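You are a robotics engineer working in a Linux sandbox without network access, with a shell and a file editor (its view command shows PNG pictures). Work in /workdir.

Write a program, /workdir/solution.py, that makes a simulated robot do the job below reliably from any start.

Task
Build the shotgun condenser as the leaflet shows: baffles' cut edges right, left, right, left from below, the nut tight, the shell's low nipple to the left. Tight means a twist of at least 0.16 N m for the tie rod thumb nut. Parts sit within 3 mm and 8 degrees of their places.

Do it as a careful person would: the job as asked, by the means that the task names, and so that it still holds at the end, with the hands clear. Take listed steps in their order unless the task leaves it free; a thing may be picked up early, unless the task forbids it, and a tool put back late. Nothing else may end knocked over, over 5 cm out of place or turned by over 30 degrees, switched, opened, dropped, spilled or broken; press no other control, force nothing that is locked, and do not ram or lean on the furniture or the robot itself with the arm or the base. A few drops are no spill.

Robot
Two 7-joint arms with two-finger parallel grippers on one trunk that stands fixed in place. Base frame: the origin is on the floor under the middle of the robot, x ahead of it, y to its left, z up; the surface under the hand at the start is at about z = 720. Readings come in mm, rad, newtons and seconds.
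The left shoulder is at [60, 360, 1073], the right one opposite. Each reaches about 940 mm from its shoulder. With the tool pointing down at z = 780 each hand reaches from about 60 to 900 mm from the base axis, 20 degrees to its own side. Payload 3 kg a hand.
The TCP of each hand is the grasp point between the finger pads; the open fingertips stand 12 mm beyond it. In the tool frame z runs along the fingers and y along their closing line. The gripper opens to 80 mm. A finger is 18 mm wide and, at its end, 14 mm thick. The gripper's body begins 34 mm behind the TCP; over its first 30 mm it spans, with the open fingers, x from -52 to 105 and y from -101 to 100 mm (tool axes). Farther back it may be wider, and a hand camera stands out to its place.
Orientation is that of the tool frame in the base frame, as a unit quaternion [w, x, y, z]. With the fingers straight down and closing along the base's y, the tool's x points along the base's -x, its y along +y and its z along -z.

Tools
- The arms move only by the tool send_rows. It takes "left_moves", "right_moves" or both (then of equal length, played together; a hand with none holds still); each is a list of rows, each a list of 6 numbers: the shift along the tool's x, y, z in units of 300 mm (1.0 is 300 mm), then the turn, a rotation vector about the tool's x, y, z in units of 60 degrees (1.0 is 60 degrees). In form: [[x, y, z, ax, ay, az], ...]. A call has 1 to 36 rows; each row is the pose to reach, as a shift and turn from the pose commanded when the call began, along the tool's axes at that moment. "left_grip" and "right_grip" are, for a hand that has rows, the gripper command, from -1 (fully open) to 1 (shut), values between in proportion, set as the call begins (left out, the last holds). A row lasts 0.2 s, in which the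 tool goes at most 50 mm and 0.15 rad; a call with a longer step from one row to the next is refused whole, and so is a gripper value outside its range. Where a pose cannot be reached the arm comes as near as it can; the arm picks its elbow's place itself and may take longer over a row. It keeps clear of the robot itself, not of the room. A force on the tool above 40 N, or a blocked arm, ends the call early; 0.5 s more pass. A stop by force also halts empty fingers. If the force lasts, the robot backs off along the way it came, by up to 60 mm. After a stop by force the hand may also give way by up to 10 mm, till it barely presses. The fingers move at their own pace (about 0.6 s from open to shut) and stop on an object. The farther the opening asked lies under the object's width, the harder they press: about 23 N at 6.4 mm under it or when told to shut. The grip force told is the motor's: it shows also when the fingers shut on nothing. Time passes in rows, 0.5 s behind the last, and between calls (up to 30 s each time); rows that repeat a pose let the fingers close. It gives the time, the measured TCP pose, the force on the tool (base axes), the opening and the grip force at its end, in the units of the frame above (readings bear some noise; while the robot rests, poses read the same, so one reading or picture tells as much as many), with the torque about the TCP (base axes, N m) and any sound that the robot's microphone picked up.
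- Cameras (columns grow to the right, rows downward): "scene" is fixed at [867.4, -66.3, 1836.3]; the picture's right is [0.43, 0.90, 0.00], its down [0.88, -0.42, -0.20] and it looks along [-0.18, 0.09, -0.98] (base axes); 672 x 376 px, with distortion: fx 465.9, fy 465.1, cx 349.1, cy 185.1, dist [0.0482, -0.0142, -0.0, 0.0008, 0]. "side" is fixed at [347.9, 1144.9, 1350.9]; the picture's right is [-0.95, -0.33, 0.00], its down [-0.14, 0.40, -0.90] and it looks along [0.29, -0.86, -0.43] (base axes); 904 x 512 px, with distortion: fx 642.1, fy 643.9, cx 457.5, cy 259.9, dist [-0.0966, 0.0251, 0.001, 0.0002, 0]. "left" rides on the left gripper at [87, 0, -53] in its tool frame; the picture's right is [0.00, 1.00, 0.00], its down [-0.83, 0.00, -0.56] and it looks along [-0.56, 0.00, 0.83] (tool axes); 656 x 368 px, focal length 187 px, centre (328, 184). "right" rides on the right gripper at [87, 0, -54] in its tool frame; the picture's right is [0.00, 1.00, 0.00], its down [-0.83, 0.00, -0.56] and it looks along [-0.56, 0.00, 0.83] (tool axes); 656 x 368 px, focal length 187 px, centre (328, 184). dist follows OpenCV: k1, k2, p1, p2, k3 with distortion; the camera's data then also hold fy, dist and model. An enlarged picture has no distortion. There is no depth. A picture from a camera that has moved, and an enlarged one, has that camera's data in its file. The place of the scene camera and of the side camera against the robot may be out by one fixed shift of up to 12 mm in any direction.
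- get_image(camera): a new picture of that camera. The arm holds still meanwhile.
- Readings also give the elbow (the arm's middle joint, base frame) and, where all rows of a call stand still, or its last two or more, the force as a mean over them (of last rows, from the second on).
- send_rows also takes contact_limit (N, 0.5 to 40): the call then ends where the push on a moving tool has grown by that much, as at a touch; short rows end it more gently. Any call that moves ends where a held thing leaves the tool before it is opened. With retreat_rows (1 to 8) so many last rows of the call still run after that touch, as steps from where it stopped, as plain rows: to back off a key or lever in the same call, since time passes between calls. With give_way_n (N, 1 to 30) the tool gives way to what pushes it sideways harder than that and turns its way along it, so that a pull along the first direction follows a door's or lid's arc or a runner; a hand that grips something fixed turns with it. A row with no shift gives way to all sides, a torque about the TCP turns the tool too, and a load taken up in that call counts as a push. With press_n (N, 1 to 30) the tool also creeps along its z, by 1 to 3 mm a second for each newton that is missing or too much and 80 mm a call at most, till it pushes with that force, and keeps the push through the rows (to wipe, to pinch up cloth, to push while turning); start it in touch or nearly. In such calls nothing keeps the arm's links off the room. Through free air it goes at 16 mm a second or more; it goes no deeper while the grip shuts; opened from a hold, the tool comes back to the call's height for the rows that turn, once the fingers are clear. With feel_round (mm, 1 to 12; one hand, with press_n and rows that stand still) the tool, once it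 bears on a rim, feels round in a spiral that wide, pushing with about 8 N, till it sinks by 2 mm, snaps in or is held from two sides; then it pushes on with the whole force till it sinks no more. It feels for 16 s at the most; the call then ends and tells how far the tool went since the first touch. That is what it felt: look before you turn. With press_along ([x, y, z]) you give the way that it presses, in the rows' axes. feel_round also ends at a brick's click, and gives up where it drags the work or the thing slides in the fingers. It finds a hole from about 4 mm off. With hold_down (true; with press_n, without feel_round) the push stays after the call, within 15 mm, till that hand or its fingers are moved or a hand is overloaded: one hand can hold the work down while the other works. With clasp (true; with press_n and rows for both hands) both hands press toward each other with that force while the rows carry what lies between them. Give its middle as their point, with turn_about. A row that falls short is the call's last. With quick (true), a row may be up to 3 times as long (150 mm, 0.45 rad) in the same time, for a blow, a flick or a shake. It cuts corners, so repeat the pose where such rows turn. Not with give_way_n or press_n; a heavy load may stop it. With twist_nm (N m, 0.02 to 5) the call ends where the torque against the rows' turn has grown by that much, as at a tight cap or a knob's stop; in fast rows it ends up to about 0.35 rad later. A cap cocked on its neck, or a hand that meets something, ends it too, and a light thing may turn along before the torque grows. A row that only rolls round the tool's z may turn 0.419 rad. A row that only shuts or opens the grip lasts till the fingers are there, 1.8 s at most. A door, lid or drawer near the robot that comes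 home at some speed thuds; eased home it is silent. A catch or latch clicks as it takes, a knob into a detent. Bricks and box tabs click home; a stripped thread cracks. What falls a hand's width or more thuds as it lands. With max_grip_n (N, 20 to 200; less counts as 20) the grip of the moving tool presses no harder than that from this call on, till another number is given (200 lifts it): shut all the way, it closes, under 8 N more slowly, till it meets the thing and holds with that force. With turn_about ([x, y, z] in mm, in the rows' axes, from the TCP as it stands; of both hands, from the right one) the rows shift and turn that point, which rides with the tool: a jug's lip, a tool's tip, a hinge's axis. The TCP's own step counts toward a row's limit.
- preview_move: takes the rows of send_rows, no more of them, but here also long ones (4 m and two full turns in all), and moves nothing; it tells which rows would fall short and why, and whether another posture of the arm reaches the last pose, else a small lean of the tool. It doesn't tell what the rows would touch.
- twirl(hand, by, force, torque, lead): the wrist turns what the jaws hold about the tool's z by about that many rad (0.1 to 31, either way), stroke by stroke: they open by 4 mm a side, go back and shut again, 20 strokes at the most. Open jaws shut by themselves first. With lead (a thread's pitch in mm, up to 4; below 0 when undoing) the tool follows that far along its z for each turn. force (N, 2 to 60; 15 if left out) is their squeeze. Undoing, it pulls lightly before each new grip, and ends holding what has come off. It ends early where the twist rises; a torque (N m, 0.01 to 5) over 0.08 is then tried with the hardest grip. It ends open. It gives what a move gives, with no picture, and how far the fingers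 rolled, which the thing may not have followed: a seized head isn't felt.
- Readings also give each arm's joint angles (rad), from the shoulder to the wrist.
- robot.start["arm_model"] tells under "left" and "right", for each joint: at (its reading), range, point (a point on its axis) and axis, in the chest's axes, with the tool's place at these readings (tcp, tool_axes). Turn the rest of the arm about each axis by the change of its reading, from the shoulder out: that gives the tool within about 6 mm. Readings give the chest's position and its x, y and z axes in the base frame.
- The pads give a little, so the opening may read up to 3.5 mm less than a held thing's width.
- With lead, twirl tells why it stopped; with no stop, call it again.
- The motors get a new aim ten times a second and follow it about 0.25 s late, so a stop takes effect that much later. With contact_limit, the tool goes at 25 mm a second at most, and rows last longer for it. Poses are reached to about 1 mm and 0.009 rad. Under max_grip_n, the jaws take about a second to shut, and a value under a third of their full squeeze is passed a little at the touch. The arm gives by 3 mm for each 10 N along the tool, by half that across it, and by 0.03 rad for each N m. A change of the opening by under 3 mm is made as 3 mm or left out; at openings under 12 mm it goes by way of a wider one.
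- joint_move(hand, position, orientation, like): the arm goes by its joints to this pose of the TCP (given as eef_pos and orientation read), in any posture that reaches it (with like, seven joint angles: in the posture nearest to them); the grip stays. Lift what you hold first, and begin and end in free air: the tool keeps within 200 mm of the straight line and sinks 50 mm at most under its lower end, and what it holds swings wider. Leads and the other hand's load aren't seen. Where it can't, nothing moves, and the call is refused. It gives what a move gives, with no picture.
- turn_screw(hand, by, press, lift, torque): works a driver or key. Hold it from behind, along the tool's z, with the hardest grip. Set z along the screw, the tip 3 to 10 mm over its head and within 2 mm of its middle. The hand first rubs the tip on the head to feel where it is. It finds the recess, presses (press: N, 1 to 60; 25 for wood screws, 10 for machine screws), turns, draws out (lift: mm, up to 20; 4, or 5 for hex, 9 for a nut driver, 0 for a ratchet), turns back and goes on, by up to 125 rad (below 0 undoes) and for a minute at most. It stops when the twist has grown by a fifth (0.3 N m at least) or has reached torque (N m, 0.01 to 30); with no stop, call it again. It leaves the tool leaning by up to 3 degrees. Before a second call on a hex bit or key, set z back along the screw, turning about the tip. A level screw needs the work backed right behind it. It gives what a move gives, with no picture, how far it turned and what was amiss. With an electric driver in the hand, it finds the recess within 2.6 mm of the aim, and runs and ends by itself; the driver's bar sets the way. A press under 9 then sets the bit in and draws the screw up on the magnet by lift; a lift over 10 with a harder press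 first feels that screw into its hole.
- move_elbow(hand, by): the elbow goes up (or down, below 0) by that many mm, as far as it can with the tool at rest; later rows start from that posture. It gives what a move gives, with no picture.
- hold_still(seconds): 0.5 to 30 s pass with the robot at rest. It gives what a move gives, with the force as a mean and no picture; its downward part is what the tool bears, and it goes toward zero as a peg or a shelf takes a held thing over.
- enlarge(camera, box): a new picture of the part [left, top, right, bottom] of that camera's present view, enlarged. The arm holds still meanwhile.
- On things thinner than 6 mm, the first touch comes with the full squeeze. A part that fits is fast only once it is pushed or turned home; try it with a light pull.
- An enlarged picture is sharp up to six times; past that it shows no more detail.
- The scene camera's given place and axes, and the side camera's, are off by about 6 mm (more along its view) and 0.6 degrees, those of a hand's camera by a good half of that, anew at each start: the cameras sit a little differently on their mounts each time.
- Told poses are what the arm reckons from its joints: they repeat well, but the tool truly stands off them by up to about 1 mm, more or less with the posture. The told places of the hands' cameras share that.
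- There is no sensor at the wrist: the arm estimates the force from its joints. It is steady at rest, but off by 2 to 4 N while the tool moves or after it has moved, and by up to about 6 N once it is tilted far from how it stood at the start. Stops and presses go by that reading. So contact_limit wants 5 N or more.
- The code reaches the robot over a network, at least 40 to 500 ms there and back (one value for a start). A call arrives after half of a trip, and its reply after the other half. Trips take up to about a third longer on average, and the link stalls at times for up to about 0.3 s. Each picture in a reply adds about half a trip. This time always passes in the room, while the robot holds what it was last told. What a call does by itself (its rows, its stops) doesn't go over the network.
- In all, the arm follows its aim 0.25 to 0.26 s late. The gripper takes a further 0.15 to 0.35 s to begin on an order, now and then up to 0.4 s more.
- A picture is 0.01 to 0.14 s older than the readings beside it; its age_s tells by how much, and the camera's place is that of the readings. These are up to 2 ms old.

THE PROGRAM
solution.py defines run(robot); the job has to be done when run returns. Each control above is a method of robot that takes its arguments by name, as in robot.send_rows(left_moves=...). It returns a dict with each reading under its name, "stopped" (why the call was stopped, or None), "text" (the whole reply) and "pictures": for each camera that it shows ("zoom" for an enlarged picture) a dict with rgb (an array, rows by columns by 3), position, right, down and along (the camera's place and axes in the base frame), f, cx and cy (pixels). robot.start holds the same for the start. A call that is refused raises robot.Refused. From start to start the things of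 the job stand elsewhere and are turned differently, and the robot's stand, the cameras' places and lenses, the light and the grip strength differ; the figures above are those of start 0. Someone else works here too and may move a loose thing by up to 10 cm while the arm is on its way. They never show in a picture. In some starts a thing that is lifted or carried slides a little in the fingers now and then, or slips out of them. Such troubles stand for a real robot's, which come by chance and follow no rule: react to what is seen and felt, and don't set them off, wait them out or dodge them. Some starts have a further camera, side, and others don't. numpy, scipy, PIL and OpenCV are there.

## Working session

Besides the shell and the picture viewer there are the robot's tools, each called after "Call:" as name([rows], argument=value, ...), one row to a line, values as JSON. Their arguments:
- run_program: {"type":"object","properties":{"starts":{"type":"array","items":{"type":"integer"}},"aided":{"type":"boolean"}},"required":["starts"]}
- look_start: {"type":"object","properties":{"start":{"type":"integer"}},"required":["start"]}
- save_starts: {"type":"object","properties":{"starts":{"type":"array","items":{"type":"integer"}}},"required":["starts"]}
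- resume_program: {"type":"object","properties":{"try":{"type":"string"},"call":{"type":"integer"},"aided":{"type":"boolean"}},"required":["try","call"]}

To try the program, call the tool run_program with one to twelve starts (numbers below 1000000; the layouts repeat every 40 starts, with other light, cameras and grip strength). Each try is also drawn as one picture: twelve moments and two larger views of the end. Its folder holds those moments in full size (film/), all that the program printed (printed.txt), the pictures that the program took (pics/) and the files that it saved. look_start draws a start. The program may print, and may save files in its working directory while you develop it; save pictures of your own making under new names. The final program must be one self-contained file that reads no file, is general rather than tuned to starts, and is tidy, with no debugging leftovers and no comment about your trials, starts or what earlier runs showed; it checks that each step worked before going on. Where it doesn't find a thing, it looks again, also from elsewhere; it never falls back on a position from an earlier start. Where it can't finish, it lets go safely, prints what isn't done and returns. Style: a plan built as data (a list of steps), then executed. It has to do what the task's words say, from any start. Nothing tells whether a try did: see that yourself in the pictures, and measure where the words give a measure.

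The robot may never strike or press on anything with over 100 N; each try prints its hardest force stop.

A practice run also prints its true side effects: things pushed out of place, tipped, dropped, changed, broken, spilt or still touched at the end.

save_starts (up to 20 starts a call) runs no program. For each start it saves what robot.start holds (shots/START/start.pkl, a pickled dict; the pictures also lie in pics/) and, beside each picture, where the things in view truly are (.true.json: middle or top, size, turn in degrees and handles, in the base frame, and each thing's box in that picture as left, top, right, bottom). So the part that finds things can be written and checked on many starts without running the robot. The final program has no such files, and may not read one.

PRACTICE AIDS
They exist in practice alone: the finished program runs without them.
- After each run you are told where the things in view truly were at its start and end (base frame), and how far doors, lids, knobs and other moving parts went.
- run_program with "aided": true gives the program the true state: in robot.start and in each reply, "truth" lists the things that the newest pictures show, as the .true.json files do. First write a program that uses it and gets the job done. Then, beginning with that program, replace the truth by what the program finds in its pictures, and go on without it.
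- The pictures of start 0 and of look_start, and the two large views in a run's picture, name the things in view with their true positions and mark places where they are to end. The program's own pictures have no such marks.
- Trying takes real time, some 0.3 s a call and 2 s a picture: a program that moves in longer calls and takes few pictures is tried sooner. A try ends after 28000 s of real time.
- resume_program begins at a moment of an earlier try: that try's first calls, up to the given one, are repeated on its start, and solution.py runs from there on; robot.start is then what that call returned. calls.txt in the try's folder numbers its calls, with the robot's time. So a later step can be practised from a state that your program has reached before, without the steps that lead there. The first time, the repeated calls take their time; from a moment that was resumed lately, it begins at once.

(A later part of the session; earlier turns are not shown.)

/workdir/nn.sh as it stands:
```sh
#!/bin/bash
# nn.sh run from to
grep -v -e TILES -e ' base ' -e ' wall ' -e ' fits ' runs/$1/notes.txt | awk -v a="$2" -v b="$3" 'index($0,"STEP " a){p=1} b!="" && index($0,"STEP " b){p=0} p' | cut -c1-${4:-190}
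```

```bash
cd /workdir && ./nn.sh 022_start63 "thumb nut tight" "shell" 200; ./nn.sh 022_start61 "spacer 5" "tube sheet" 200; for s in 62 63 66; do ./nn.sh 022_start$s cone hands 220 | grep -e choose -e SHORT -e MISHAP -e replan; done; ./nn.sh 022_start10 "shell" "cone" 230 | grep -e choose -e SHORT -e MISHAP -e replan -e unwind
```

```text
 576.0 c344 p120 STEP thumb nut tight
 617.8 c351 p121 TOLD twirl ['fingers rolled: 7.505', 'strokes: 4']
 617.8 c351 p121 twirl [0.4 0.7 155.2 132.3 118.5 1.5] 35.0 ['fingers rolled: 7.505', 'strokes: 4']
 651.0 c353 p121 twirl [0.1 0.1 155.3 132.4 118.6 1.5] 36.0 ['fingers rolled: 7.505', 'strokes: 4']
 683.7 c355 p121 twirl [-0.2 0.5 156.0 132.8 118.9 1.9] 36.0 ['fingers rolled: 7.505', 'strokes: 4']
 716.7 c357 p121 twirl [-0.1 0.7 156.7 131.9 119.1 1.2] 35.0 ['fingers rolled: 7.505', 'strokes: 4']
 749.2 c359 p121 twirl [-0.3 0.4 155.8 132.1 119.6 1.4] 35.7 ['fingers rolled: 7.505', 'strokes: 4']
 789.7 c361 p121 twirl [0.3 -1.8 157.5 131.3 119.8 0.5] 35.0 ['fingers rolled: 7.505', 'strokes: 5']
 835.8 c363 p121 twirl [0.4 0.6 157.7 -171.9 53.1 -3.7] 35.0 ['fingers rolled: 7.505', 'strokes: 6']
 838.7 c364 p121 SHORT [0.2 -0.0 156.7 92.5 153.3 -1.1] [-1.4 1.2 157.3 -167.7 -64.1 -0.5] 5 [0.414, 1.323, 0.182, 0.401, -0.187, 1.428, -1.922]
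 838.7 c364 p121 MISHAP the arm fell short
 893.0 c372 p122 twirl [0.4 -1.0 157.4 131.1 121.6 1.0] 35.0 ['fingers rolled: 7.505', 'strokes: 6']
 930.0 c374 p122 twirl [-0.3 1.1 158.3 132.3 119.1 1.7] 35.0 ['fingers rolled: 7.505', 'strokes: 4']
 961.3 c376 p122 TOLD twirl ['stopped: the twist at the wrist rose to the torque asked for']
 961.3 c376 p122 STOP twirl the twist at the wrist rose to the torque asked for
 961.3 c376 p122 twirl [-0.9 0.4 158.0 167.1 65.1 2.3] 35.7 ['fingers rolled: 5.096', 'strokes: 4', 'stopped: the twist at the wrist rose to the torque asked for']
 968.4 c379 p122 roll 0.18 11.97 21.7 36.1 [-0.06, -0.08, -0.07] None
 975.3 c380 p122 roll 0.6 74.62 21.7 35.5 [-0.06, 0.04, 0.08] None
1010.7 c383 p122 STOP twirl the twist at the wrist rose to the torque asked for
1010.7 c383 p122 twirl [-0.4 0.8 156.5 147.2 101.3 1.7] 34.6 ['fingers rolled: 4.573', 'strokes: 4', 'stopped: the twist at the wrist rose to the torque asked for']
1016.2 c386 p122 TOLD send_rows ['stopped in row 2 (left hand): the torque grew by the amount asked; the commanded pose is now the measured one']
1016.2 c386 p122 STOP send_rows stopped in row 2 (left hand): the torque grew by the amount asked; the
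1016.2 c386 p122 roll 0.18 0.61 21.7 36.0 [0.09, 0.09, -0.07] stopped in row 2 (left hand): the torque grew by the amount asked; the commanded pose is now the measured one
1023.1 c387 p122 roll 0.6 74.74 22.0 35.6 [0.05, -0.05, -0.13] None
1028.8 c393 p123 seat 0.74[-0.1 -0.1 -0.1 0.0 -0.3 -0.0] 0.74[-0.1 -0.1 -0.1 0.0 -0.3 -0.0]
 452.9 c305 p110 STEP spacer 5
 452.9 c305 p110 choose 99.26 left [-89.6 446.9 -5.0 69.0 69.5 -69.0] pick [90.00 -45.00 -0.00] hold [-10.60 -0.00 12.80] 45 open 26.4 drop [-0.00 45.00 -0.00] [-0.00 0.00 145.50] seat 0
 463.1 c308 p111 confirm spacer 0.74 [-89.6 446.9 -5.0 69.0 69.5 -69.0] -> [-88.3 448.3 -5.0 68.9 69.5 -68.9]
 470.1 c310 p111 gap 13.7 34.7
 470.1 c310 p111 convey [40, 40, 42, 44, 44, 44, 47, 47, 47, 47, 47, 47, 99, 137, 139, 139, 139, 164, 177, 185, 187, 187, 187]
 477.2 c311 p111 SHORT [-10.6 0.0 187.5 -0.0 135.0 0.0] [-13.0 -1.8 186.7 0.4 135.1 -0.2] 0 [1.051, 0.798, -0.604, 1.677, -0.511, 0.161, 1.218]
 477.2 c314 p112 replan [-0.00 41.96 -0.50] [0.0 0.0 140.5 0.0 0.0 -0.8] True
 477.2 c314 p112 convey [189, 189]
 479.8 c318 p113 miss [2.07 0.49 14.97] [0.26 -0.38 0.50]
 482.0 c322 p114 miss [-0.20 -0.38 -0.02] [-0.35 0.26 -0.42]
 485.4 c323 p114 TOLD send_rows ["stopped in row 8 (left hand): the force on the tool changed by as much as was asked; the commanded pose now lies on the row's line, as far along as th"]
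 485.4 c323 p114 STOP send_rows stopped in row 8 (left hand): the force on the tool changed by as much
 485.4 c323 p114 lowered 11.16 [0.3, -2.2, 2.9]
 489.9 c324 p114 TOLD send_rows ['the left tool went since the first touch: [-2.9, -0.1, -14.2]', 'stopped in row 3 (left hand): it sank and bears again, or is held from two sides; the commanded pose 
 489.9 c324 p114 STOP send_rows stopped in row 3 (left hand): it sank and bears again, or is held from
 489.9 c324 p114 FEEL ['the left tool went since the first touch: [-2.9, -0.1, -14.2]', 'stopped in row 3 (left hand): it sank and bears again, or is held from two sides; the commanded pose is now the
 489.9 c327 p115 before release [11.23 0.33 -0.48] [-1.12 -9.23 1.33]
 489.9 c327 p115 MISHAP the part has not gone on
 489.9 c327 p115 AT [8.00 -0.00 148.00] low 139
 494.7 c330 p115 replan [-0.00 33.21 0.57] [0.0 0.0 140.5 0.0 0.0 0.7] True
 494.7 c330 p115 convey [206, 206, 196]
 495.8 c334 p116 replan [0.00 41.88 -0.35] [0.0 0.0 143.5 0.0 0.0 -0.3] True
 495.8 c334 p116 convey [190, 190, 190]
 498.3 c338 p117 miss [1.26 0.09 14.09] [0.00 -0.14 0.04]
 500.3 c342 p118 miss [0.21 -0.45 -0.40] [0.06 -0.13 -0.06]
 503.7 c343 p118 STOP send_rows stopped in row 8 (left hand): the force on the tool changed by as much
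 503.7 c343 p118 lowered 8.28 [-0.3, -1.6, 1.3]
 508.3 c344 p118 STOP send_rows stopped in row 3 (left hand): it sank and bears again, or is held from
 508.3 c344 p118 FEEL ['the left tool went since the first touch: [-3.3, -0.6, -14.1]', 'stopped in row 3 (left hand): it sank and bears again, or is held from two sides; the commanded pose is now the
 508.3 c347 p119 before release [8.21 -1.16 -3.91] [0.18 -9.21 -1.13]
 508.3 c347 p119 MISHAP the part has not gone on
 508.3 c347 p119 AT [6.00 -1.00 148.00] low 139
 513.7 c350 p119 replan [0.00 32.94 -0.50] [0.0 0.0 140.5 0.0 0.0 -1.4] True
 513.7 c350 p119 convey [205, 205, 195]
 515.5 c354 p120 replan [-0.00 32.92 -0.95] [0.0 0.0 143.5 0.0 0.0 -2.1] True
 515.5 c354 p120 convey [185, 185]
 517.8 c358 p121 miss [1.05 0.22 11.09] [-0.04 -0.06 0.19]
 520.0 c362 p122 miss [-0.07 -0.15 0.37] [0.25 -0.10 -0.25]
 523.3 c363 p122 lowered 1.56 [0.4, -2.9, 5.0]
 523.3 c364 p123 still held 0.67
 526.0 c369 p124 seat 0.67[0.1 -0.3 -0.6 0.0 -0.1 0.0] 0.67[0.1 -0.3 -0.6 0.0 -0.1 -0.0]
 888.1 c393 p129 choose 3.68 right [166.6 -234.1 -12.0 -0.0 -0.0 -0.0] pick [15.00 0.00 -0.00] hold [0.00 0.00 64.00] 0 open 34.6 drop [30.00 -0.00 0.00] [0.00 0.00 123.30] seat 0
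 934.8 c408 p132 SHORT [-1.4 -0.4 213.0 -44.9 174.0 -0.7] [-4.9 -0.5 208.0 45.0 -174.2 0.9] 0 [0.405, 0.534, 0.195, 1.665, -0.133, 0.96, 0.145]
 934.8 c408 p132 MISHAP the arm fell short
1082.5 c415 p128 choose 14.31 right [-141.0 -295.1 0.0 0.0 -0.0 -0.0] pick [-0.00 8.00 0.00] hold [-0.60 0.00 64.00] 8 open 34.6 drop [30.00 8.00 0.00] [-0.00 -0.00 123.30] seat 0
1130.1 c430 p131 SHORT [-2.1 0.2 212.7 -45.7 165.0 2.0] [-6.3 3.2 206.7 -46.0 165.7 2.9] 0 [0.223, 0.99, 0.457, 0.988, -0.421, 1.101, 0.091]
1130.1 c430 p131 MISHAP the arm fell short
 865.8 c393 p128 choose 37.74 right [148.7 -370.5 -6.4 0.1 14.6 0.1] pick [-1.00 11.00 -0.00] hold [-4.40 0.00 62.30] 26 open 34.6 drop [30.00 26.00 -0.00] [-0.00 -0.00 123.30] seat 0
 921.6 c408 p131 SHORT [-5.3 -2.4 210.3 -33.7 150.2 7.7] [-8.6 0.8 204.5 -33.8 150.8 8.2] 0 [0.55, 0.696, 0.014, 1.557, -0.136, 0.44, 0.227]
 921.6 c408 p131 MISHAP the arm fell short
1474.6 c616 p257 choose 18.62 right [179.3 -298.2 15.3 -16.5 89.4 -23.9] pick [-5.00 0.00 -0.00] hold [-3.60 -1.70 51.50] 90 open 66.4 drop [0.00 -0.00 0.00] [-176.60 -230.00 27.60] lying 90
1525.1 c622 p258 SHORT [-97.7 -235.6 56.0 -0.6 -180.0 0.1] [-94.8 -236.3 64.2 -0.4 179.5 -1.8] 0 [1.957, -0.686, -2.065, 2.499, -1.211, 0.654, 0.897]
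1525.1 c622 p258 MISHAP the arm fell short
1530.1 c625 p258 SHORT [-95.7 -234.6 180.3 0.1 179.5 -0.5] [-97.3 -236.6 171.9 0.7 179.9 0.0] 0 [1.531, -0.609, -1.539, 2.564, -0.89, 0.827, 0.7]
1530.1 c625 p258 MISHAP the arm fell short
1538.7 c629 p258 unwind [-37.7 -64.9 387.5 -0.2 179.8 0.2] [] [0.415, -0.094, -0.026, 2.053, 0.0, 1.182, 0.387]
1588.2 c640 p267 choose 76.26 right [-114.1 -245.3 27.0 -20.8 88.1 -19.3] pick [1.00 -45.00 0.00] hold [-2.60 -1.20 97.80] 45 open 66.4 drop [60.00 45.00 0.00] [-125.00 -120.00 0.00] upright 0
```

```bash
cd /workdir && wc -l src/* && cat build.py && cat src/60_bench.py
```

```text
   254 src/10_geometry.py
   250 src/20_kit.py
   202 src/30_vision.py
   179 src/35_finding.py
   185 src/40_hand.py
   289 src/50_holds.py
   269 src/60_bench.py
   312 src/70_work.py
   171 src/80_plan.py
    59 src/base0.py
    82 src/dev_log.py
    28 src/exp_survey.py
    17 src/resume.py
  2297 total
import sys,glob,re,pickle
parts=sorted(glob.glob('src/[0-9]*.py'))
text='\n'.join(open(p).read().rstrip('\n')+'\n\n' for p in parts).rstrip('\n')+'\n'
if sys.argv[1:]==['final']:
    text=''.join(l for l in text.splitlines(True) if not l.rstrip().endswith('#dev'))
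else:
    keys={}
    for a in sys.argv[1:]:
        if a.split('=')[0] in ('seed','limit'): keys[a.split('=')[0]]=int(a.split('=')[1])
        elif '=' in a:
            n,v=a.split('='); keys[n]=[]
            for s in v.split(','):
                st=pickle.load(open(f'shots/{s}/start.pkl','rb')); keys[n].append([round(float(x)) for x in list(st['left_eef_pos'])+list(st['right_eef_pos'])])
    text+=f'\nKEYS = {keys!r}\n'
    for n in ['dev_log']+[a for a in sys.argv[1:] if '=' not in a]: text+='\n'+open(f'src/{n}.py').read()
open('solution.py','w').write(text); compile(text,'solution.py','exec'); print(len(text.splitlines()),'lines')
# ---------------------------------------------------------------- the bench: looking and moving about

OTHER_SIDE = {"left": "right", "right": "left"}
PARKING = {"left": (380, 450, 1050), "right": (380, -450, 1050)}
FIRST_LOOKOUTS = [(560, -150, 1060), (480, 50, 1060), (660, -300, 1060)]
AREAS = {"left": ((-25, 215), (175, 300)), "right": ((45, -275), (255, 215))}
OUTSKIRTS = [((-60, 0), (180, 150)), ((240, 0), (130, 150)), ((0, 520), (240, 130)), ((45, -560), (280, 130))]
VANTAGES = [(0, 0, 300), (30, 240, 260), (-40, -240, 260)]
CARRYING_GAP, CARRYING_STEP, LANE_X, LANE_END = 22.0, 30.0, (-40, 40), 100.0


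def corners(middle, half, heights=(TABLE_Z, 30)):
    return np.array(list(itertools.product(*zip(np.subtract(middle, half), np.add(middle, half)), heights)), float)


def around(points, margin):
    return np.concatenate([points + margin * way for way in (X, Y, Z, -X, -Y, -Z)])


class Bench:
    """What is known of the parts, and the hand that is at work."""

    def __init__(self, robot):
        self.robot = robot
        self.hands = {side: Hand(robot, side) for side in SHOULDERS}
        self.hand = None
        self.loose, self.built = [], []
        self.carry = None           # the part in the fingers
        self.released = None        # a part let go over its seat, and not yet seen there
        self.lost_at = {}           # for each kind, where a part of it went missing
        self.snags = Shape()        # unseen things that the fingers have met
        self.ghosts = []            # parts that were seen, but then were not there
        self.patience = 0           # the tries left for the present step

    @property
    def top(self):
        return max([ROD_TIP_Z] + [part.cloud[:, 2].max() for part in self.built])

    def others(self, without=None):
        return [part for part in self.loose + self.built if part is not without]

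    @property
    def held(self):
        return Part(self.carry.part.kind, self.hand.pose @ inverse(self.carry.hold))

    def room(self, without=None):
        return with_parts(GROUND.joined(easel_shape(self.loose)), self.others(without))

    def known(self, kind):
        return [part for part in self.loose if part.kind is kind]

    def look(self, points, without=None, tiles=1):
        return self.hand.look(points, with_parts(GROUND, self.others(without)).solids, tiles)

    def overhead(self, tool):
        load = (self.carry.part.kind, self.carry.hold) if self.carry else ()
        return overhead(tool, self.top, *load)

    def ascent(self, end):
        """Poses that take the hand straight up to the end, gently at first."""
        start = self.hand.pose
        return [raised(start, h) for h in (2, 5, 10, 18, 30) if start[2, 3] + h < end[2, 3]] + [end]

    def is_close(self, pose):
        return np.linalg.norm((pose - self.hand.pose)[:2, 3]) < 25 and apart(self.hand.pose, pose)[1] < 10

    def travel(self, pose, opening=None):
        """Goes up, over everything, and straight down to the pose."""
        hand = self.hand
        if self.is_close(pose):
            return hand.move(pose, opening=opening)
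        start, arrival = self.overhead(hand.pose), self.overhead(pose)
        way = [hand.within_reach(self.overhead(step)) for step in hand.path([start, arrival], 40, 7)[:-1]]
        return hand.move(*self.ascent(start), *way, arrival, pose, opening=opening)

    def lane(self, tool):
        """The bends of a way to a pose that runs along the middle of the mat, beside the loose parts, not over them."""
        hand, (x0, y0, _) = self.hand, self.held.middle
        start, end = hand.coordinates(hand.pose), hand.coordinates(tool)
        run = end[1] - start[1]
        if abs(run) < LANE_END:
            return []
        x, y, _ = np.concatenate([part.cloud for part in self.loose] + [np.zeros((0, 3))]).T
        passed, nearest = x[(y - y0) * (y - y0 - run) < 0], np.clip(x0, *LANE_X)

        def merit(lane):
            return min(np.abs(passed - lane).min(initial=99) - self.held.kind.width / 2, 0) - abs(lane - nearest) / 20

        aside, along = max([nearest, *range(-50, 51, 10)], key=merit) - x0, run - np.copysign(LANE_END, run)
        shares = np.array([abs(aside), abs(aside) + abs(along)]) / (abs(aside) + abs(run))
        return [shift(*start[:3] + (aside, ahead, 0)) @ tool_turn(*(start + share * (end - start))[3:])
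                for ahead, share in zip((0, along), shares)]

    def convey(self, tool):
        """Carries the held part to above a pose, low where there is room."""
        hand, room, held = self.hand, self.room(), self.held
        load = hand_shape(round(hand.gap)).joined(held.kind.shape, inverse(self.carry.hold))
        askew = np.hypot(*(held.middle - hand.pose[:3, 3])[:2]) > 15
        dangle = np.linalg.norm(held.cloud - hand.pose[:3, 3], axis=1).max() if askew else 0.0
        dangling = Shape.circle(held.kind.width / 2, -dangle, 8)[0]

        def lowest(pose):
            pose = self.overhead(resting(load, pose))
            while True:
                spare = min(room.clearance(load, pose), room.solids.distance(dangling + pose[:3, 3])) - CARRYING_GAP
                if spare < 3:
                    return pose
                pose = raised(pose, -spare)

        way = hand.path([hand.pose, *self.lane(tool), tool], CARRYING_STEP, 7)
        way = [hand.within_reach(step) for step in way[:-1]]
        way = [lowest(step) for step in (hand.pose, *way, tool)]
        heights = maximum_filter1d([step[2, 3] for step in way], 3, mode="nearest")
        heights = np.minimum(np.maximum.accumulate(heights), np.maximum.accumulate(heights[::-1])[::-1])
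        first, *way, last = [raised(step, height - step[2, 3]) for step, height in zip(way, heights)]
        note("convey", [int(h) for h in heights])  #dev
        hand.move(*self.ascent(first), *map(hand.within_reach, way), lowest(last), step=CARRYING_STEP + 2)

    def park(self):
        self.travel(inverse(self.hand.station) @ shift(*PARKING[self.hand.side]) @ DOWN, FULL_OPENING)

    def use(self, side):
        """Makes this the hand at work, with the other one out of the way."""
        if self.hand is not self.hands[side]:
            self.hand = self.hands[OTHER_SIDE[side]]
            self.park()
            self.hand = self.hands[side]
        if not self.hand.calibrated:
            self.calibrate()

    def find_base(self):
        """Finds the base roughly, and sets the station's frame there."""
        hand = self.hand
        for lookout in FIRST_LOOKOUTS:
            self.travel(inverse(hand.station) @ shift(*lookout) @ DOWN, FULL_OPENING)
            middle = hand.pose[:2, 3] + (120, 90)
            view = hand.look(corners(middle, (260, 260)), Solids([]))
            poses = [shift(*middle + step) for step in itertools.product((-120, 0, 120), repeat=2)]
            score, pose = search([view], BASE, poses, grid(2.5, 60, 60), 2.5, most_points=120)[0]
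            note("base", score, show(hand.station @ pose))  #dev
            if score > 0.5:
                return hand.set_station(hand.station @ pose)
        raise Mishap("the base is not to be seen")

    def calibrate(self):
        """Looks at the base from several sides, to learn where it is and how the camera sits."""
        hand, other = self.hand, self.hands[OTHER_SIDE[self.hand.side]]
        if not other.calibrated:
            self.find_base()
        heading, views = hand.heading(np.zeros(3)), []
        for yaw, pitch, back in ((65, 0, 60), (0, -30, 130), (-65, 0, 60), (0, 25, 50)):
            position = apply(turn(Z, heading), (-back - abs(yaw) / 5, -yaw / 2.5, 200))
            self.travel(self.hand.within_reach(shift(*position) @ tool_turn(heading + yaw, pitch)), FULL_OPENING)
            views.append(hand.look(corners((0, 0), (65, 95)), with_parts(Shape(), self.built).solids))
        pose, mount = calibrate(views, np.eye(4))
        note("calibrated", hand.side, show(hand.station @ pose), show(mount), quality(views, BASE, pose))  #dev
        if quality(views, BASE, pose) < 0.5:
            raise Mishap("the pictures of the base do not agree")
        hand.set_station(hand.station @ pose)
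        hand.mount, hand.calibrated = mount, True
        if not other.calibrated:
            other.set_station(hand.station)

    def confirm(self, part):
        """Looks closely at a part that is thought to lie somewhere; if it is there, gives the evidence."""
        view = self.look(around(part.cloud, 12), without=part)
        score, seen = identified(view, part)
        note("confirm", part.kind.name, score, show(part.pose), "->", show(seen.pose))  #dev
        if score < part.kind.sure - 0.12 * (seen.is_on_rim or (seen.lies and part in self.loose)):
            return None
        part.pose = seen.pose
        return score

    def examine(self, part):
        """Goes close to a part to confirm it, from a second side if need be; a disc is looked in the face."""
        normal = part.pose[:3, 2] * part.is_on_rim
        aside = 130 * normal * np.copysign(1, normal @ (self.hand.shoulder - part.middle))
        for side, swing in ((1, 40), (-1, -40)):
            attitude = tool_turn(self.hand.heading(part.middle) + swing * (not part.is_on_rim))
            above = self.overhead(shift(*part.middle + side * aside) @ attitude)
            self.travel(self.hand.within_reach(above), FULL_OPENING)
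            if self.confirm(part):
                return True
        return False

    def forget(self, part):
        """Notes that a part is not where it was thought to be."""
        self.loose.remove(part)
        self.ghosts.append(part)
        self.lost_at[part.kind] = part.middle

    def is_new(self, part, score=1.0):
        """Whether a sighting is neither of a known thing nor one that has misled too often."""
        misled = sum(ghost.kind is part.kind and np.linalg.norm(ghost.middle - part.middle) < 5
                     and abs(ghost.tilt - part.tilt) < 30 for ghost in self.ghosts)
        return (misled < (2 if score < 0.8 else 4)
                and all(np.linalg.norm(other.middle - part.middle) > 6 for other in self.others())
                and with_parts(BASE, self.others()).solids.distance(part.middle[None]) > 0.5)

    def sightings(self, kind, middle, half):
        """Parts of a kind that seem to lie in an area, the upright ones first, as (evidence, part)."""
        cells, size = pieces(middle, half, np.multiply(kind.tolerance, (55, 95)))
        views = [self.look(corners(cell, size + 5 + kind.height / 3)) for cell in cells]
        for tilts in (list(kind.attitudes)[:1], list(kind.attitudes)[1:]):
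            found = []
            for view, cell in zip(views, cells):
                view.blockers += with_parts(Shape(), self.known(kind)).solids
                found += [match for match in leads(view, kind, cell, size, tilts) if match[0] > 0.38]
            found.sort(key=lambda match: -match[0])
            note("leads", kind.name, tilts, [(round(a, 2), p.middle.round().astype(int).tolist()) for a, p in found[:8]])  #dev
            for _, part in found[:8]:
                if self.is_new(part) and (score := self.confirm(part)) and self.is_new(part, score):
                    yield score, part

    def overlook(self, middle, half, vantage):
        """Takes a hand to a vantage over an area."""
        if self.hand is None or abs(middle[1]) > 150:
            self.use("left" if middle[1] > 0 else "right")
        lookout = shift(middle[0] - half[0] + 150, middle[1]) @ shift(*vantage) @ DOWN
        self.travel(self.hand.within_reach(lookout), FULL_OPENING)

    def scan(self, kind, wanted, area, vantage, beyond_doubt=1.0):
        """Looks over an area, from a vantage, till the wanted number of parts of a kind is known."""
        middle, half = np.array(area, float)
        self.overlook(middle, half, vantage)
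        for home in kind.homes:
            part = Part(kind, home)
            if (abs(part.middle[:2] - middle) < half).all() and self.is_new(part):
                self.loose += [part] if (score := self.confirm(part)) and self.is_new(part, score) else []
        doubtful, sightings = [], self.sightings(kind, middle, half)
        while len(self.known(kind)) < wanted and (sighting := next(sightings, None)):
            if sighting[0] > beyond_doubt:
                self.loose.append(sighting[1])
            else:
                doubtful.append(sighting)
        for _, part in sorted(doubtful, key=lambda sighting: -sighting[0])[:4]:
            if len(self.known(kind)) < wanted and self.is_new(part):
                (self.loose if self.examine(part) and self.is_new(part) else self.ghosts).append(part)

    def review(self, area):
        """Looks again at the parts in an area, and for those of them that a falling part has struck."""
        middle, half = np.array(area, float)
        self.overlook(middle, half, VANTAGES[0])
        near = [part for part in self.loose if (abs(part.middle[:2] - middle) < half).all()]
        moved = [part for part in near if not self.confirm(part)]
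        counts = {part.kind: len(self.known(part.kind)) for part in moved}
        self.loose = [part for part in self.loose if part not in moved]
        note("REVIEW moved", [part.kind.name for part in moved])  #dev
        for kind in sorted(counts, key=lambda kind: -kind.width):
            self.scan(kind, counts[kind], area, VANTAGES[0])

    def find(self, kind, wanted, side):
        """Looks for parts of a kind where one went missing and on their side; longer if none is known."""
        places, lost = [(AREAS[side], vantage) for vantage in VANTAGES], self.lost_at.pop(kind, None)
        if lost is not None:
            near = [((lost[:2], (150, 150)), vantage) for vantage in VANTAGES]
            places = near[:2] + places[:1] + near[2:] + places[1:]
        for k, (area, vantage) in enumerate(places):
            if len(self.known(kind)) >= (wanted if k < 3 else 1):
                return
            if k == 1:
                self.review(area)
            self.scan(kind, wanted, area, vantage)

    def comb(self, kind, side):
        """Looks for a part of a kind everywhere else."""
        for vantage, area in itertools.product(VANTAGES, OUTSKIRTS + [AREAS[OTHER_SIDE[side]]]):
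            if not self.known(kind):
                self.scan(kind, 1, area, vantage)
```

```bash
cd /workdir && cat src/70_work.py
```

```text
# ---------------------------------------------------------------- taking parts and putting them on

LOOK_HEIGHT, HOVER, OVERTRAVEL, TOUCH, PUSH = 45.0, 7.0, 2.5, 8.0, 12.0
PAD_GIVE, SEAT_TOLERANCE = 3.6, (2.2, 5.0)
COLLAR = Shape.circle(42, 20, 12)[0]
FREE_PLACES = [(-125, y) for y in (-120, 120, 0, -230, 230)] + [(30, -140), (45, 135)]
UPRIGHT_STANDS, LYING_STANDS = ([Stand(shift(*place), lying) for place in FREE_PLACES] for lying in (False, True))


def destinations(seat):
    """Where a part may be put, the best first."""
    return ([[seat]] if seat else []) + [UPRIGHT_STANDS, LYING_STANDS]


class Work(Bench):
    """The handling of single parts."""

    def choose(self, parts, seat, side):
        """The handiest of the parts and the way to carry it: to its seat, or else to where it can be taken better."""
        for targets in destinations(seat) + [[]]:
            least, best = np.inf, None
            for hand, extra in ((self.hands[side], 0), (self.hands[OTHER_SIDE[side]], 45)):
                chooser = Chooser(hand, parts[0], targets, self.room(), self.top)
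                for part in parts:
                    if part.is_on_rim or (targets is LYING_STANDS and part.tilt < 45):
                        continue
                    others = with_parts(Shape(), [other for other in self.loose if other is not part])
                    bonus = 15 * (others.solids.distance(part.cloud) < 25)
                    way = chooser.carry if targets else chooser.grab
                    cost, carry = way(part, self.room(part).joined(self.snags), least - extra + bonus)
                    if carry:
                        least, best = cost + extra - bonus, (part, replace(carry, seat=seat))
            if best:
                note_choice(least, *best)  #dev
                return best
        return parts[0], None

    def dislodge(self, part):
        """Looks again at a part that offers no hold; if it lies as it was thought to, pushes it over or aside."""
        self.use("left" if part.middle[1] > 0 else "right")
        before, snags, self.snags = part.middle, self.snags, Shape()
        if not self.examine(part):
            self.forget(part)
            raise Mishap(f"the {part.kind.name} is no longer where it was")
        if snags.solids.members or np.linalg.norm(part.middle - before) > 4:
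            return
        choosers = [Chooser(hand, part, [], Shape(), self.top) for hand in self.hands.values()]
        push = min((chooser.shove(part, self.room(part)) for chooser in choosers), key=lambda option: option[0])[1]
        if push is None:
            self.forget(part)
            raise Mishap(f"no hold on the {part.kind.name} is to be had")
        hand, first, way = push
        self.use(hand.side)
        note("SHOVE", show(part.pose), tool_angles(first), first[:3, 3], way)  #dev
        self.travel(raised(first, LOOK_HEIGHT), 0)
        if hand.move(raised(first, 8), first, feel=TOUCH):
            raise Mishap("the fingers met something on their way down")
        self.loose.remove(part)
        hand.move(shift(*way + SHOVE_GAP * unit(way)) @ first, feel=PUSH)
        self.lost_at[part.kind] = part.middle + (hand.pose - first)[:3, 3]
        hand.move(shift(*-5 * unit(way)) @ hand.pose)
        self.rise()

    def take(self, parts, seat, side):
        """Picks up one of the parts after a last look at it, or first what lies on them."""
        free = [part for part in parts if not any(part.bears(other) for other in self.loose)]
        if not free:
            note("UNCOVER")  #dev
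            return self.take([next(other for other in self.loose if parts[0].bears(other))], None, side)
        on_rod = [part for part in free if np.hypot(*part.middle[:2]) < 20]
        part, carry = self.choose(on_rod or free, seat, side)
        for looks in range(4):
            if carry is None:
                return self.dislodge(part)
            self.use(carry.hand.side)
            self.travel(raised(carry.pick, LOOK_HEIGHT), carry.opening)
            before = part.pose
            if not on_rod and not self.confirm(part):
                self.forget(part)
                raise Mishap(f"the {part.kind.name} is no longer where it was")
            if np.less(apart(before, part.pose), (2 + looks, 3 + 2 * looks)).all():
                carry.part.pose = part.pose @ inverse(before) @ carry.part.pose
                return self.close_on(part, carry)
            part, carry = self.choose([part], seat, side)
            if carry and carry.hand is self.hand and self.is_close(raised(carry.pick, LOOK_HEIGHT)):
                return self.close_on(part, carry)
        raise Mishap(f"the pictures of the {part.kind.name} do not agree")

    def close_on(self, part, carry):
        """Goes down around the part and shuts the fingers; for a thin part, the tips feel for the ground."""
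        hand, pick = self.hand, carry.pick
        thin = part.kind is BAFFLE and GROUND.solids.distance(apply(pick, finger_shape(round(carry.opening)).cloud)) < 2
        heights = (LOOK_HEIGHT - 5, 4, 3, 2, 1, 0, -1, -2, -3, -4) if thin else (LOOK_HEIGHT - 5, 4, 0)
        touched = hand.move(*[raised(pick, h) for h in heights], opening=carry.opening, feel=TOUCH)
        if thin and touched: note("floor", (hand.pose - pick)[2, 3], hand.reply[hand.side + "_force"])  #dev
        if touched and (hand.pose - pick)[2, 3] > (1.8 if thin else 3):
            self.snags = self.snags.joined(snag_shape(carry.opening), hand.pose)
            raise Mishap("the fingers met something on their way down")
        hand.grip(0)
        note("gap", hand.gap, hand.reply[hand.side + "_finger_force"])  #dev
        if hand.gap < max(1.5, min(part.kind.width, part.kind.height) - PAD_GIVE):
            hand.grip(carry.opening)
            self.forget(part)
            raise Mishap(f"the fingers have missed the {part.kind.name}")
        if not -PAD_GIVE < hand.gap - part.kind.width < 1.5:
            carry.drop = None
        self.loose.remove(part)
        self.carry, self.snags = carry, Shape()

    def observe(self):
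        """Sees the held part, and over a seat the base with it; corrects the hold and gives the base's pose."""
        carry, target = self.carry, self.carry.drop.target
        for margin in (5, 40):
            points = around(self.held.cloud, margin)
            view = self.look(np.concatenate([points, COLLAR]) if target.final else points, tiles=3)
            score, seen = in_fingers(view, self.held, self.hand.pose)
            LOG[-1]["extra"].update(held=(seen.kind.name, seen.pose), prior=self.held.pose)  #dev
            if score > 0.42:
                break
        else:
            raise Mishap("the part is not to be seen in the fingers")
        carry.hold = inverse(seen.pose) @ self.hand.pose
        if not target.final:
            return np.eye(4)
        base = self.base_pose(view, seen)
        if target.over_tubes and seen.pose[2, 3] > TUBE_TOP_Z + 5:
            view.blockers = seen.kind.shape.solids.at(seen.pose) + self.hand.fingers
            score, angle = bundle_twist(view, base)
            note("twist", score, angle)  #dev
            if score > 0.35:
                carry.twist = angle if abs(angle) > 2.5 else 0.0
        return base

    def base_pose(self, view, part):
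        """Where the base stands against the hand in this posture."""
        blockers = view.blockers
        view.blockers = with_parts(Shape(), self.loose + self.built + [part]).solids + self.hand.fingers
        pose = refine([view], BASE, np.eye(4), (0.7, 0.7, 0.5, 0.07, 0.07, 0.15), shift(z=PLUG_Z), 2.0)
        note("base", quality([view], BASE, pose), (apply(pose, 140 * Z) - 140 * Z), rotation_of(pose))  #dev
        LOG[-1]["extra"]["assembly"] = pose  #dev
        view.blockers = blockers
        return pose

    def replan(self):
        """Chooses anew how to let go, if the part has moved in the fingers or the arm has fallen short."""
        carry, drop = self.carry, self.carry.drop
        allowed = 3 * drop.target.play, 4 + drop.target.play
        if np.less(apart(drop.hold, carry.hold), allowed).all() and self.hand.reaches(drop.tool):
            return False
        for targets in destinations(carry.seat):
            carry.drop = Chooser(self.hand, self.held, targets, self.room(), self.top).drop(carry.hold)[1]
            if carry.drop:
                note("replan", tool_angles(carry.drop.tool), show(carry.drop.pose), carry.drop.target.final)  #dev
                return True
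        raise Mishap("the part cannot be put down well as it is held")

    def align(self):
        """Brings the held part squarely over its place; gives the tool's pose for letting go."""
        carry = self.carry
        self.replan()
        self.convey(carry.drop.pose @ carry.hold)
        for _ in range(10):
            base = self.observe()
            if self.replan():
                self.convey(carry.drop.tool)
                continue
            drop, held, play = carry.drop, self.held, carry.drop.target.play
            goal = base @ turn(Z, carry.twist * drop.target.over_tubes) @ drop.pose
            hover = raised(goal, drop.run + HOVER)
            offset = (held.pose - hover)[:3, 3]
            note("miss", offset, rotation_of(held.pose @ inverse(hover)))  #dev
            if np.hypot(*offset[:2]) < 1.5 * play and -3 < offset[2] < 10 and apart(held.pose, hover)[1] < 1.5 * play:
                return goal @ carry.hold
            self.hand.move(raised(hover @ carry.hold, max(offset[2], 6)), hover @ carry.hold, step=30)
        raise Mishap("the part does not keep still over its place")

    def still_held(self):
        """Whether a picture bears out that the part has not moved in the fingers."""
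        held = self.held
        view, shape = self.look(around(held.cloud, 5), tiles=2), held.kind.body
        score = quality([view], shape, refine([view], shape, held.pose, FIRM_HOLD, self.hand.pose))
        note("still held", score)  #dev
        return score > 0.33

    def lower(self):
        """Lowers the held part onto its place, and sees that it has got there."""
        hand, carry, release = self.hand, self.carry, self.align()
        drop, target = carry.drop, carry.drop.target
        depth = OVERTRAVEL * drop.on_touch
        heights = [*np.arange(drop.run + HOVER - 2, -depth, -2.0), -depth]
        hand.move(*[raised(release, h) for h in heights], step=5, feel=PUSH)
        note("lowered", hand.pose[2, 3] - release[2, 3], hand.reply[hand.side + "_force"])  #dev
        caught = (hand.pose - release)[2, 3] > 2.5
        if caught and target.final:
            hand.feel_in()
        if carry.twist and target.over_tubes and (hand.pose - release)[2, 3] < 2.5:
            hand.move(*[turn(Z, -carry.twist * share) @ hand.pose for share in (0.25, 0.5, 0.75, 1)])
        if not caught and (target.over_tubes or self.still_held()):
            return
        pose = inverse(self.observe()) @ self.held.pose
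        offset, lean = (pose - drop.pose)[:3, 3], angle_between(pose[:3, 2], drop.pose[:3, 2])
        note("before release", offset, rotation_of(pose @ inverse(drop.pose)))  #dev
        if np.hypot(*offset[:2]) > 2.5 * target.play or offset[2] > 3 * target.play or lean > 7:
            raise Mishap("the part has not gone on")

    def let_go(self):
        """Opens the fingers and rises."""
        hand, drop, kind = self.hand, self.carry.drop, self.carry.part.kind
        hand.grip(kind.width + RELEASE_GAP)
        self.carry = None
        if drop.target.final:
            self.released = Part(kind, drop.rest)
        else:
            self.loose.append(Part(kind, drop.rest))
        self.rise()

    def rise(self):
        self.hand.move(*[raised(self.hand.pose, h) for h in (3, 8, 16, 25)])

    def seen_on_rod(self, part, highest):
        """Where between its seat and the given height the part is seen, as (quality, pose)."""
        shape, way = part.kind.shape, highest - part.pose[2, 3]
        points = np.concatenate([around(part.cloud, 5), around(part.cloud + way * Z, 5), COLLAR])
        view = self.look(points, part, tiles=3)
        base = self.base_pose(view, part)
        poses = [base @ raised(part.pose, h) for h in np.arange(-3, way + 3)]
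        best = search([view], shape, poses, np.zeros((1, 3)), 0.6, most_points=999)[0][1]
        best, spread = spun(view, Part(part.kind, best), 20).pose, (0.4, 0.4, 1.5, 1.5, 1.5, 3)
        fits = [refine([view], shape, pose, spread, reach=1.5) for pose in (base @ part.pose, best)]
        scores = [quality([view], shape, fit) * min(1.0, len(view.samples(shape, fit, 0.25)[0]) / 22) for fit in fits]
        note("seat", *[f"{s:.2f}{show(inverse(base @ part.pose) @ f)}" for s, f in zip(scores, fits)])  #dev
        k = int(scores[1] > scores[0] + 0.15)
        LOG[-1]["extra"].update(held=(part.kind.name, fits[k]), prior=base @ part.pose)  #dev
        return scores[k], inverse(base) @ fits[k]

    def inspect(self, part, highest):
        """The best sight of a part that should be on its seat, from more sides if need be, as (quality, pose)."""
        above = self.overhead(shift(z=ROD_TIP_Z) @ tool_turn(90 * round(tool_angles(self.hand.pose)[0] / 90), 8))
        others = [turn(Z, swing) @ above for swing in (90, -90, 180, 0)]
        sights = [self.seen_on_rod(part, highest)]
        for pose in [pose for pose in others if self.hand.reaches(pose)][:2]:
            if sights[-1][0] > 0.45 and np.less(apart(sights[-1][1], part.pose), SEAT_TOLERANCE).all():
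                return sights[-1]
            self.travel(pose)
            sights.append(self.seen_on_rod(part, highest))
        return max(sights, key=lambda sight: sight[0])

    def check_seat(self, seat):
        """Tells whether the part that was let go, or has slipped, has come to its seat; if not, it is loose again."""
        part = self.released
        score, pose = self.inspect(part, max(seat.releases))
        self.released = None
        if score < (0.5 if part.kind in self.lost_at else 0.35):
            self.lost_at[part.kind] = part.middle
            raise Mishap(f"the {part.kind.name} is not on its seat")
        height = (pose - part.pose)[2, 3]
        if height < -SEAT_TOLERANCE[0] and score > 0.6:
            self.patience = 0
            raise Mishap(f"something is missing under the {part.kind.name}")
        amiss = np.greater([height, apart(pose, part.pose)[1]], SEAT_TOLERANCE).any()
        if amiss and score > 0.45 and pose[2, 3] + part.kind.grips[0] > ROD_TIP_Z - 36:
            self.loose.append(Part(part.kind, pose))
            raise Mishap(f"the {part.kind.name} does not sit right")
        if amiss: note("SEAT DOUBT")  #dev
        self.built.append(part)
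        return True

    def set_aside(self):
        """Puts the held part down by feel on a free place of the mat, however it hangs in the fingers."""
        hand, room, held = self.hand, self.room(), self.held
        outline = hand_shape(round(hand.gap + 12)).joined(held.kind.shape, inverse(self.carry.hold))

        def down_at(place, swing):
            tool = shift(*place) @ turn(Z, swing) @ shift(*-held.middle) @ hand.pose
            return resting(outline, tool)

        def merit(tool):
            reached = hand.reaches(tool) and hand.reaches(self.overhead(tool))
            return 100 * reached + min(room.clearance(outline, raised(tool, 12)), 11) - turning(hand, tool) / 10

        tool = max([down_at(place, swing) for place in FREE_PLACES for swing in range(0, 360, 45)], key=merit)
        self.travel(raised(tool, 60))
        hand.move(raised(tool, 12), *[raised(tool, h) for h in range(10, -20, -2)], feel=TOUCH)
        part = self.held
        hand.grip(hand.gap + 12)
        self.carry = None
        self.loose.append(part)
        self.rise()
        if not self.examine(part):
            self.forget(part)

    def recover(self):
        """Takes the hand up out of trouble, and notes a part that has got away."""
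        hand, carry = self.hand, self.carry
        if hand.pause() and not carry:
            hand.grip(hand.gap + 12)
        if carry:
            hand.grip(0)
            carry.mishaps += 1
            if hand.gap < 1.5:
                if carry.drop and carry.drop.target.final and np.hypot(*self.held.middle[:2]) < 25:
                    self.released = Part(carry.part.kind, carry.drop.rest)
                self.lost_at[carry.part.kind] = self.held.middle
                self.carry = None
            elif carry.mishaps > 2 or abs(hand.gap - carry.part.kind.width) > 4:
                carry.drop = None
        tangled = hand.shortfalls > 1
        try:
            hand.move(*self.ascent(raised(self.overhead(hand.pose), 60 * tangled)))
        finally:
            if tangled:
                hand.unwind()
```

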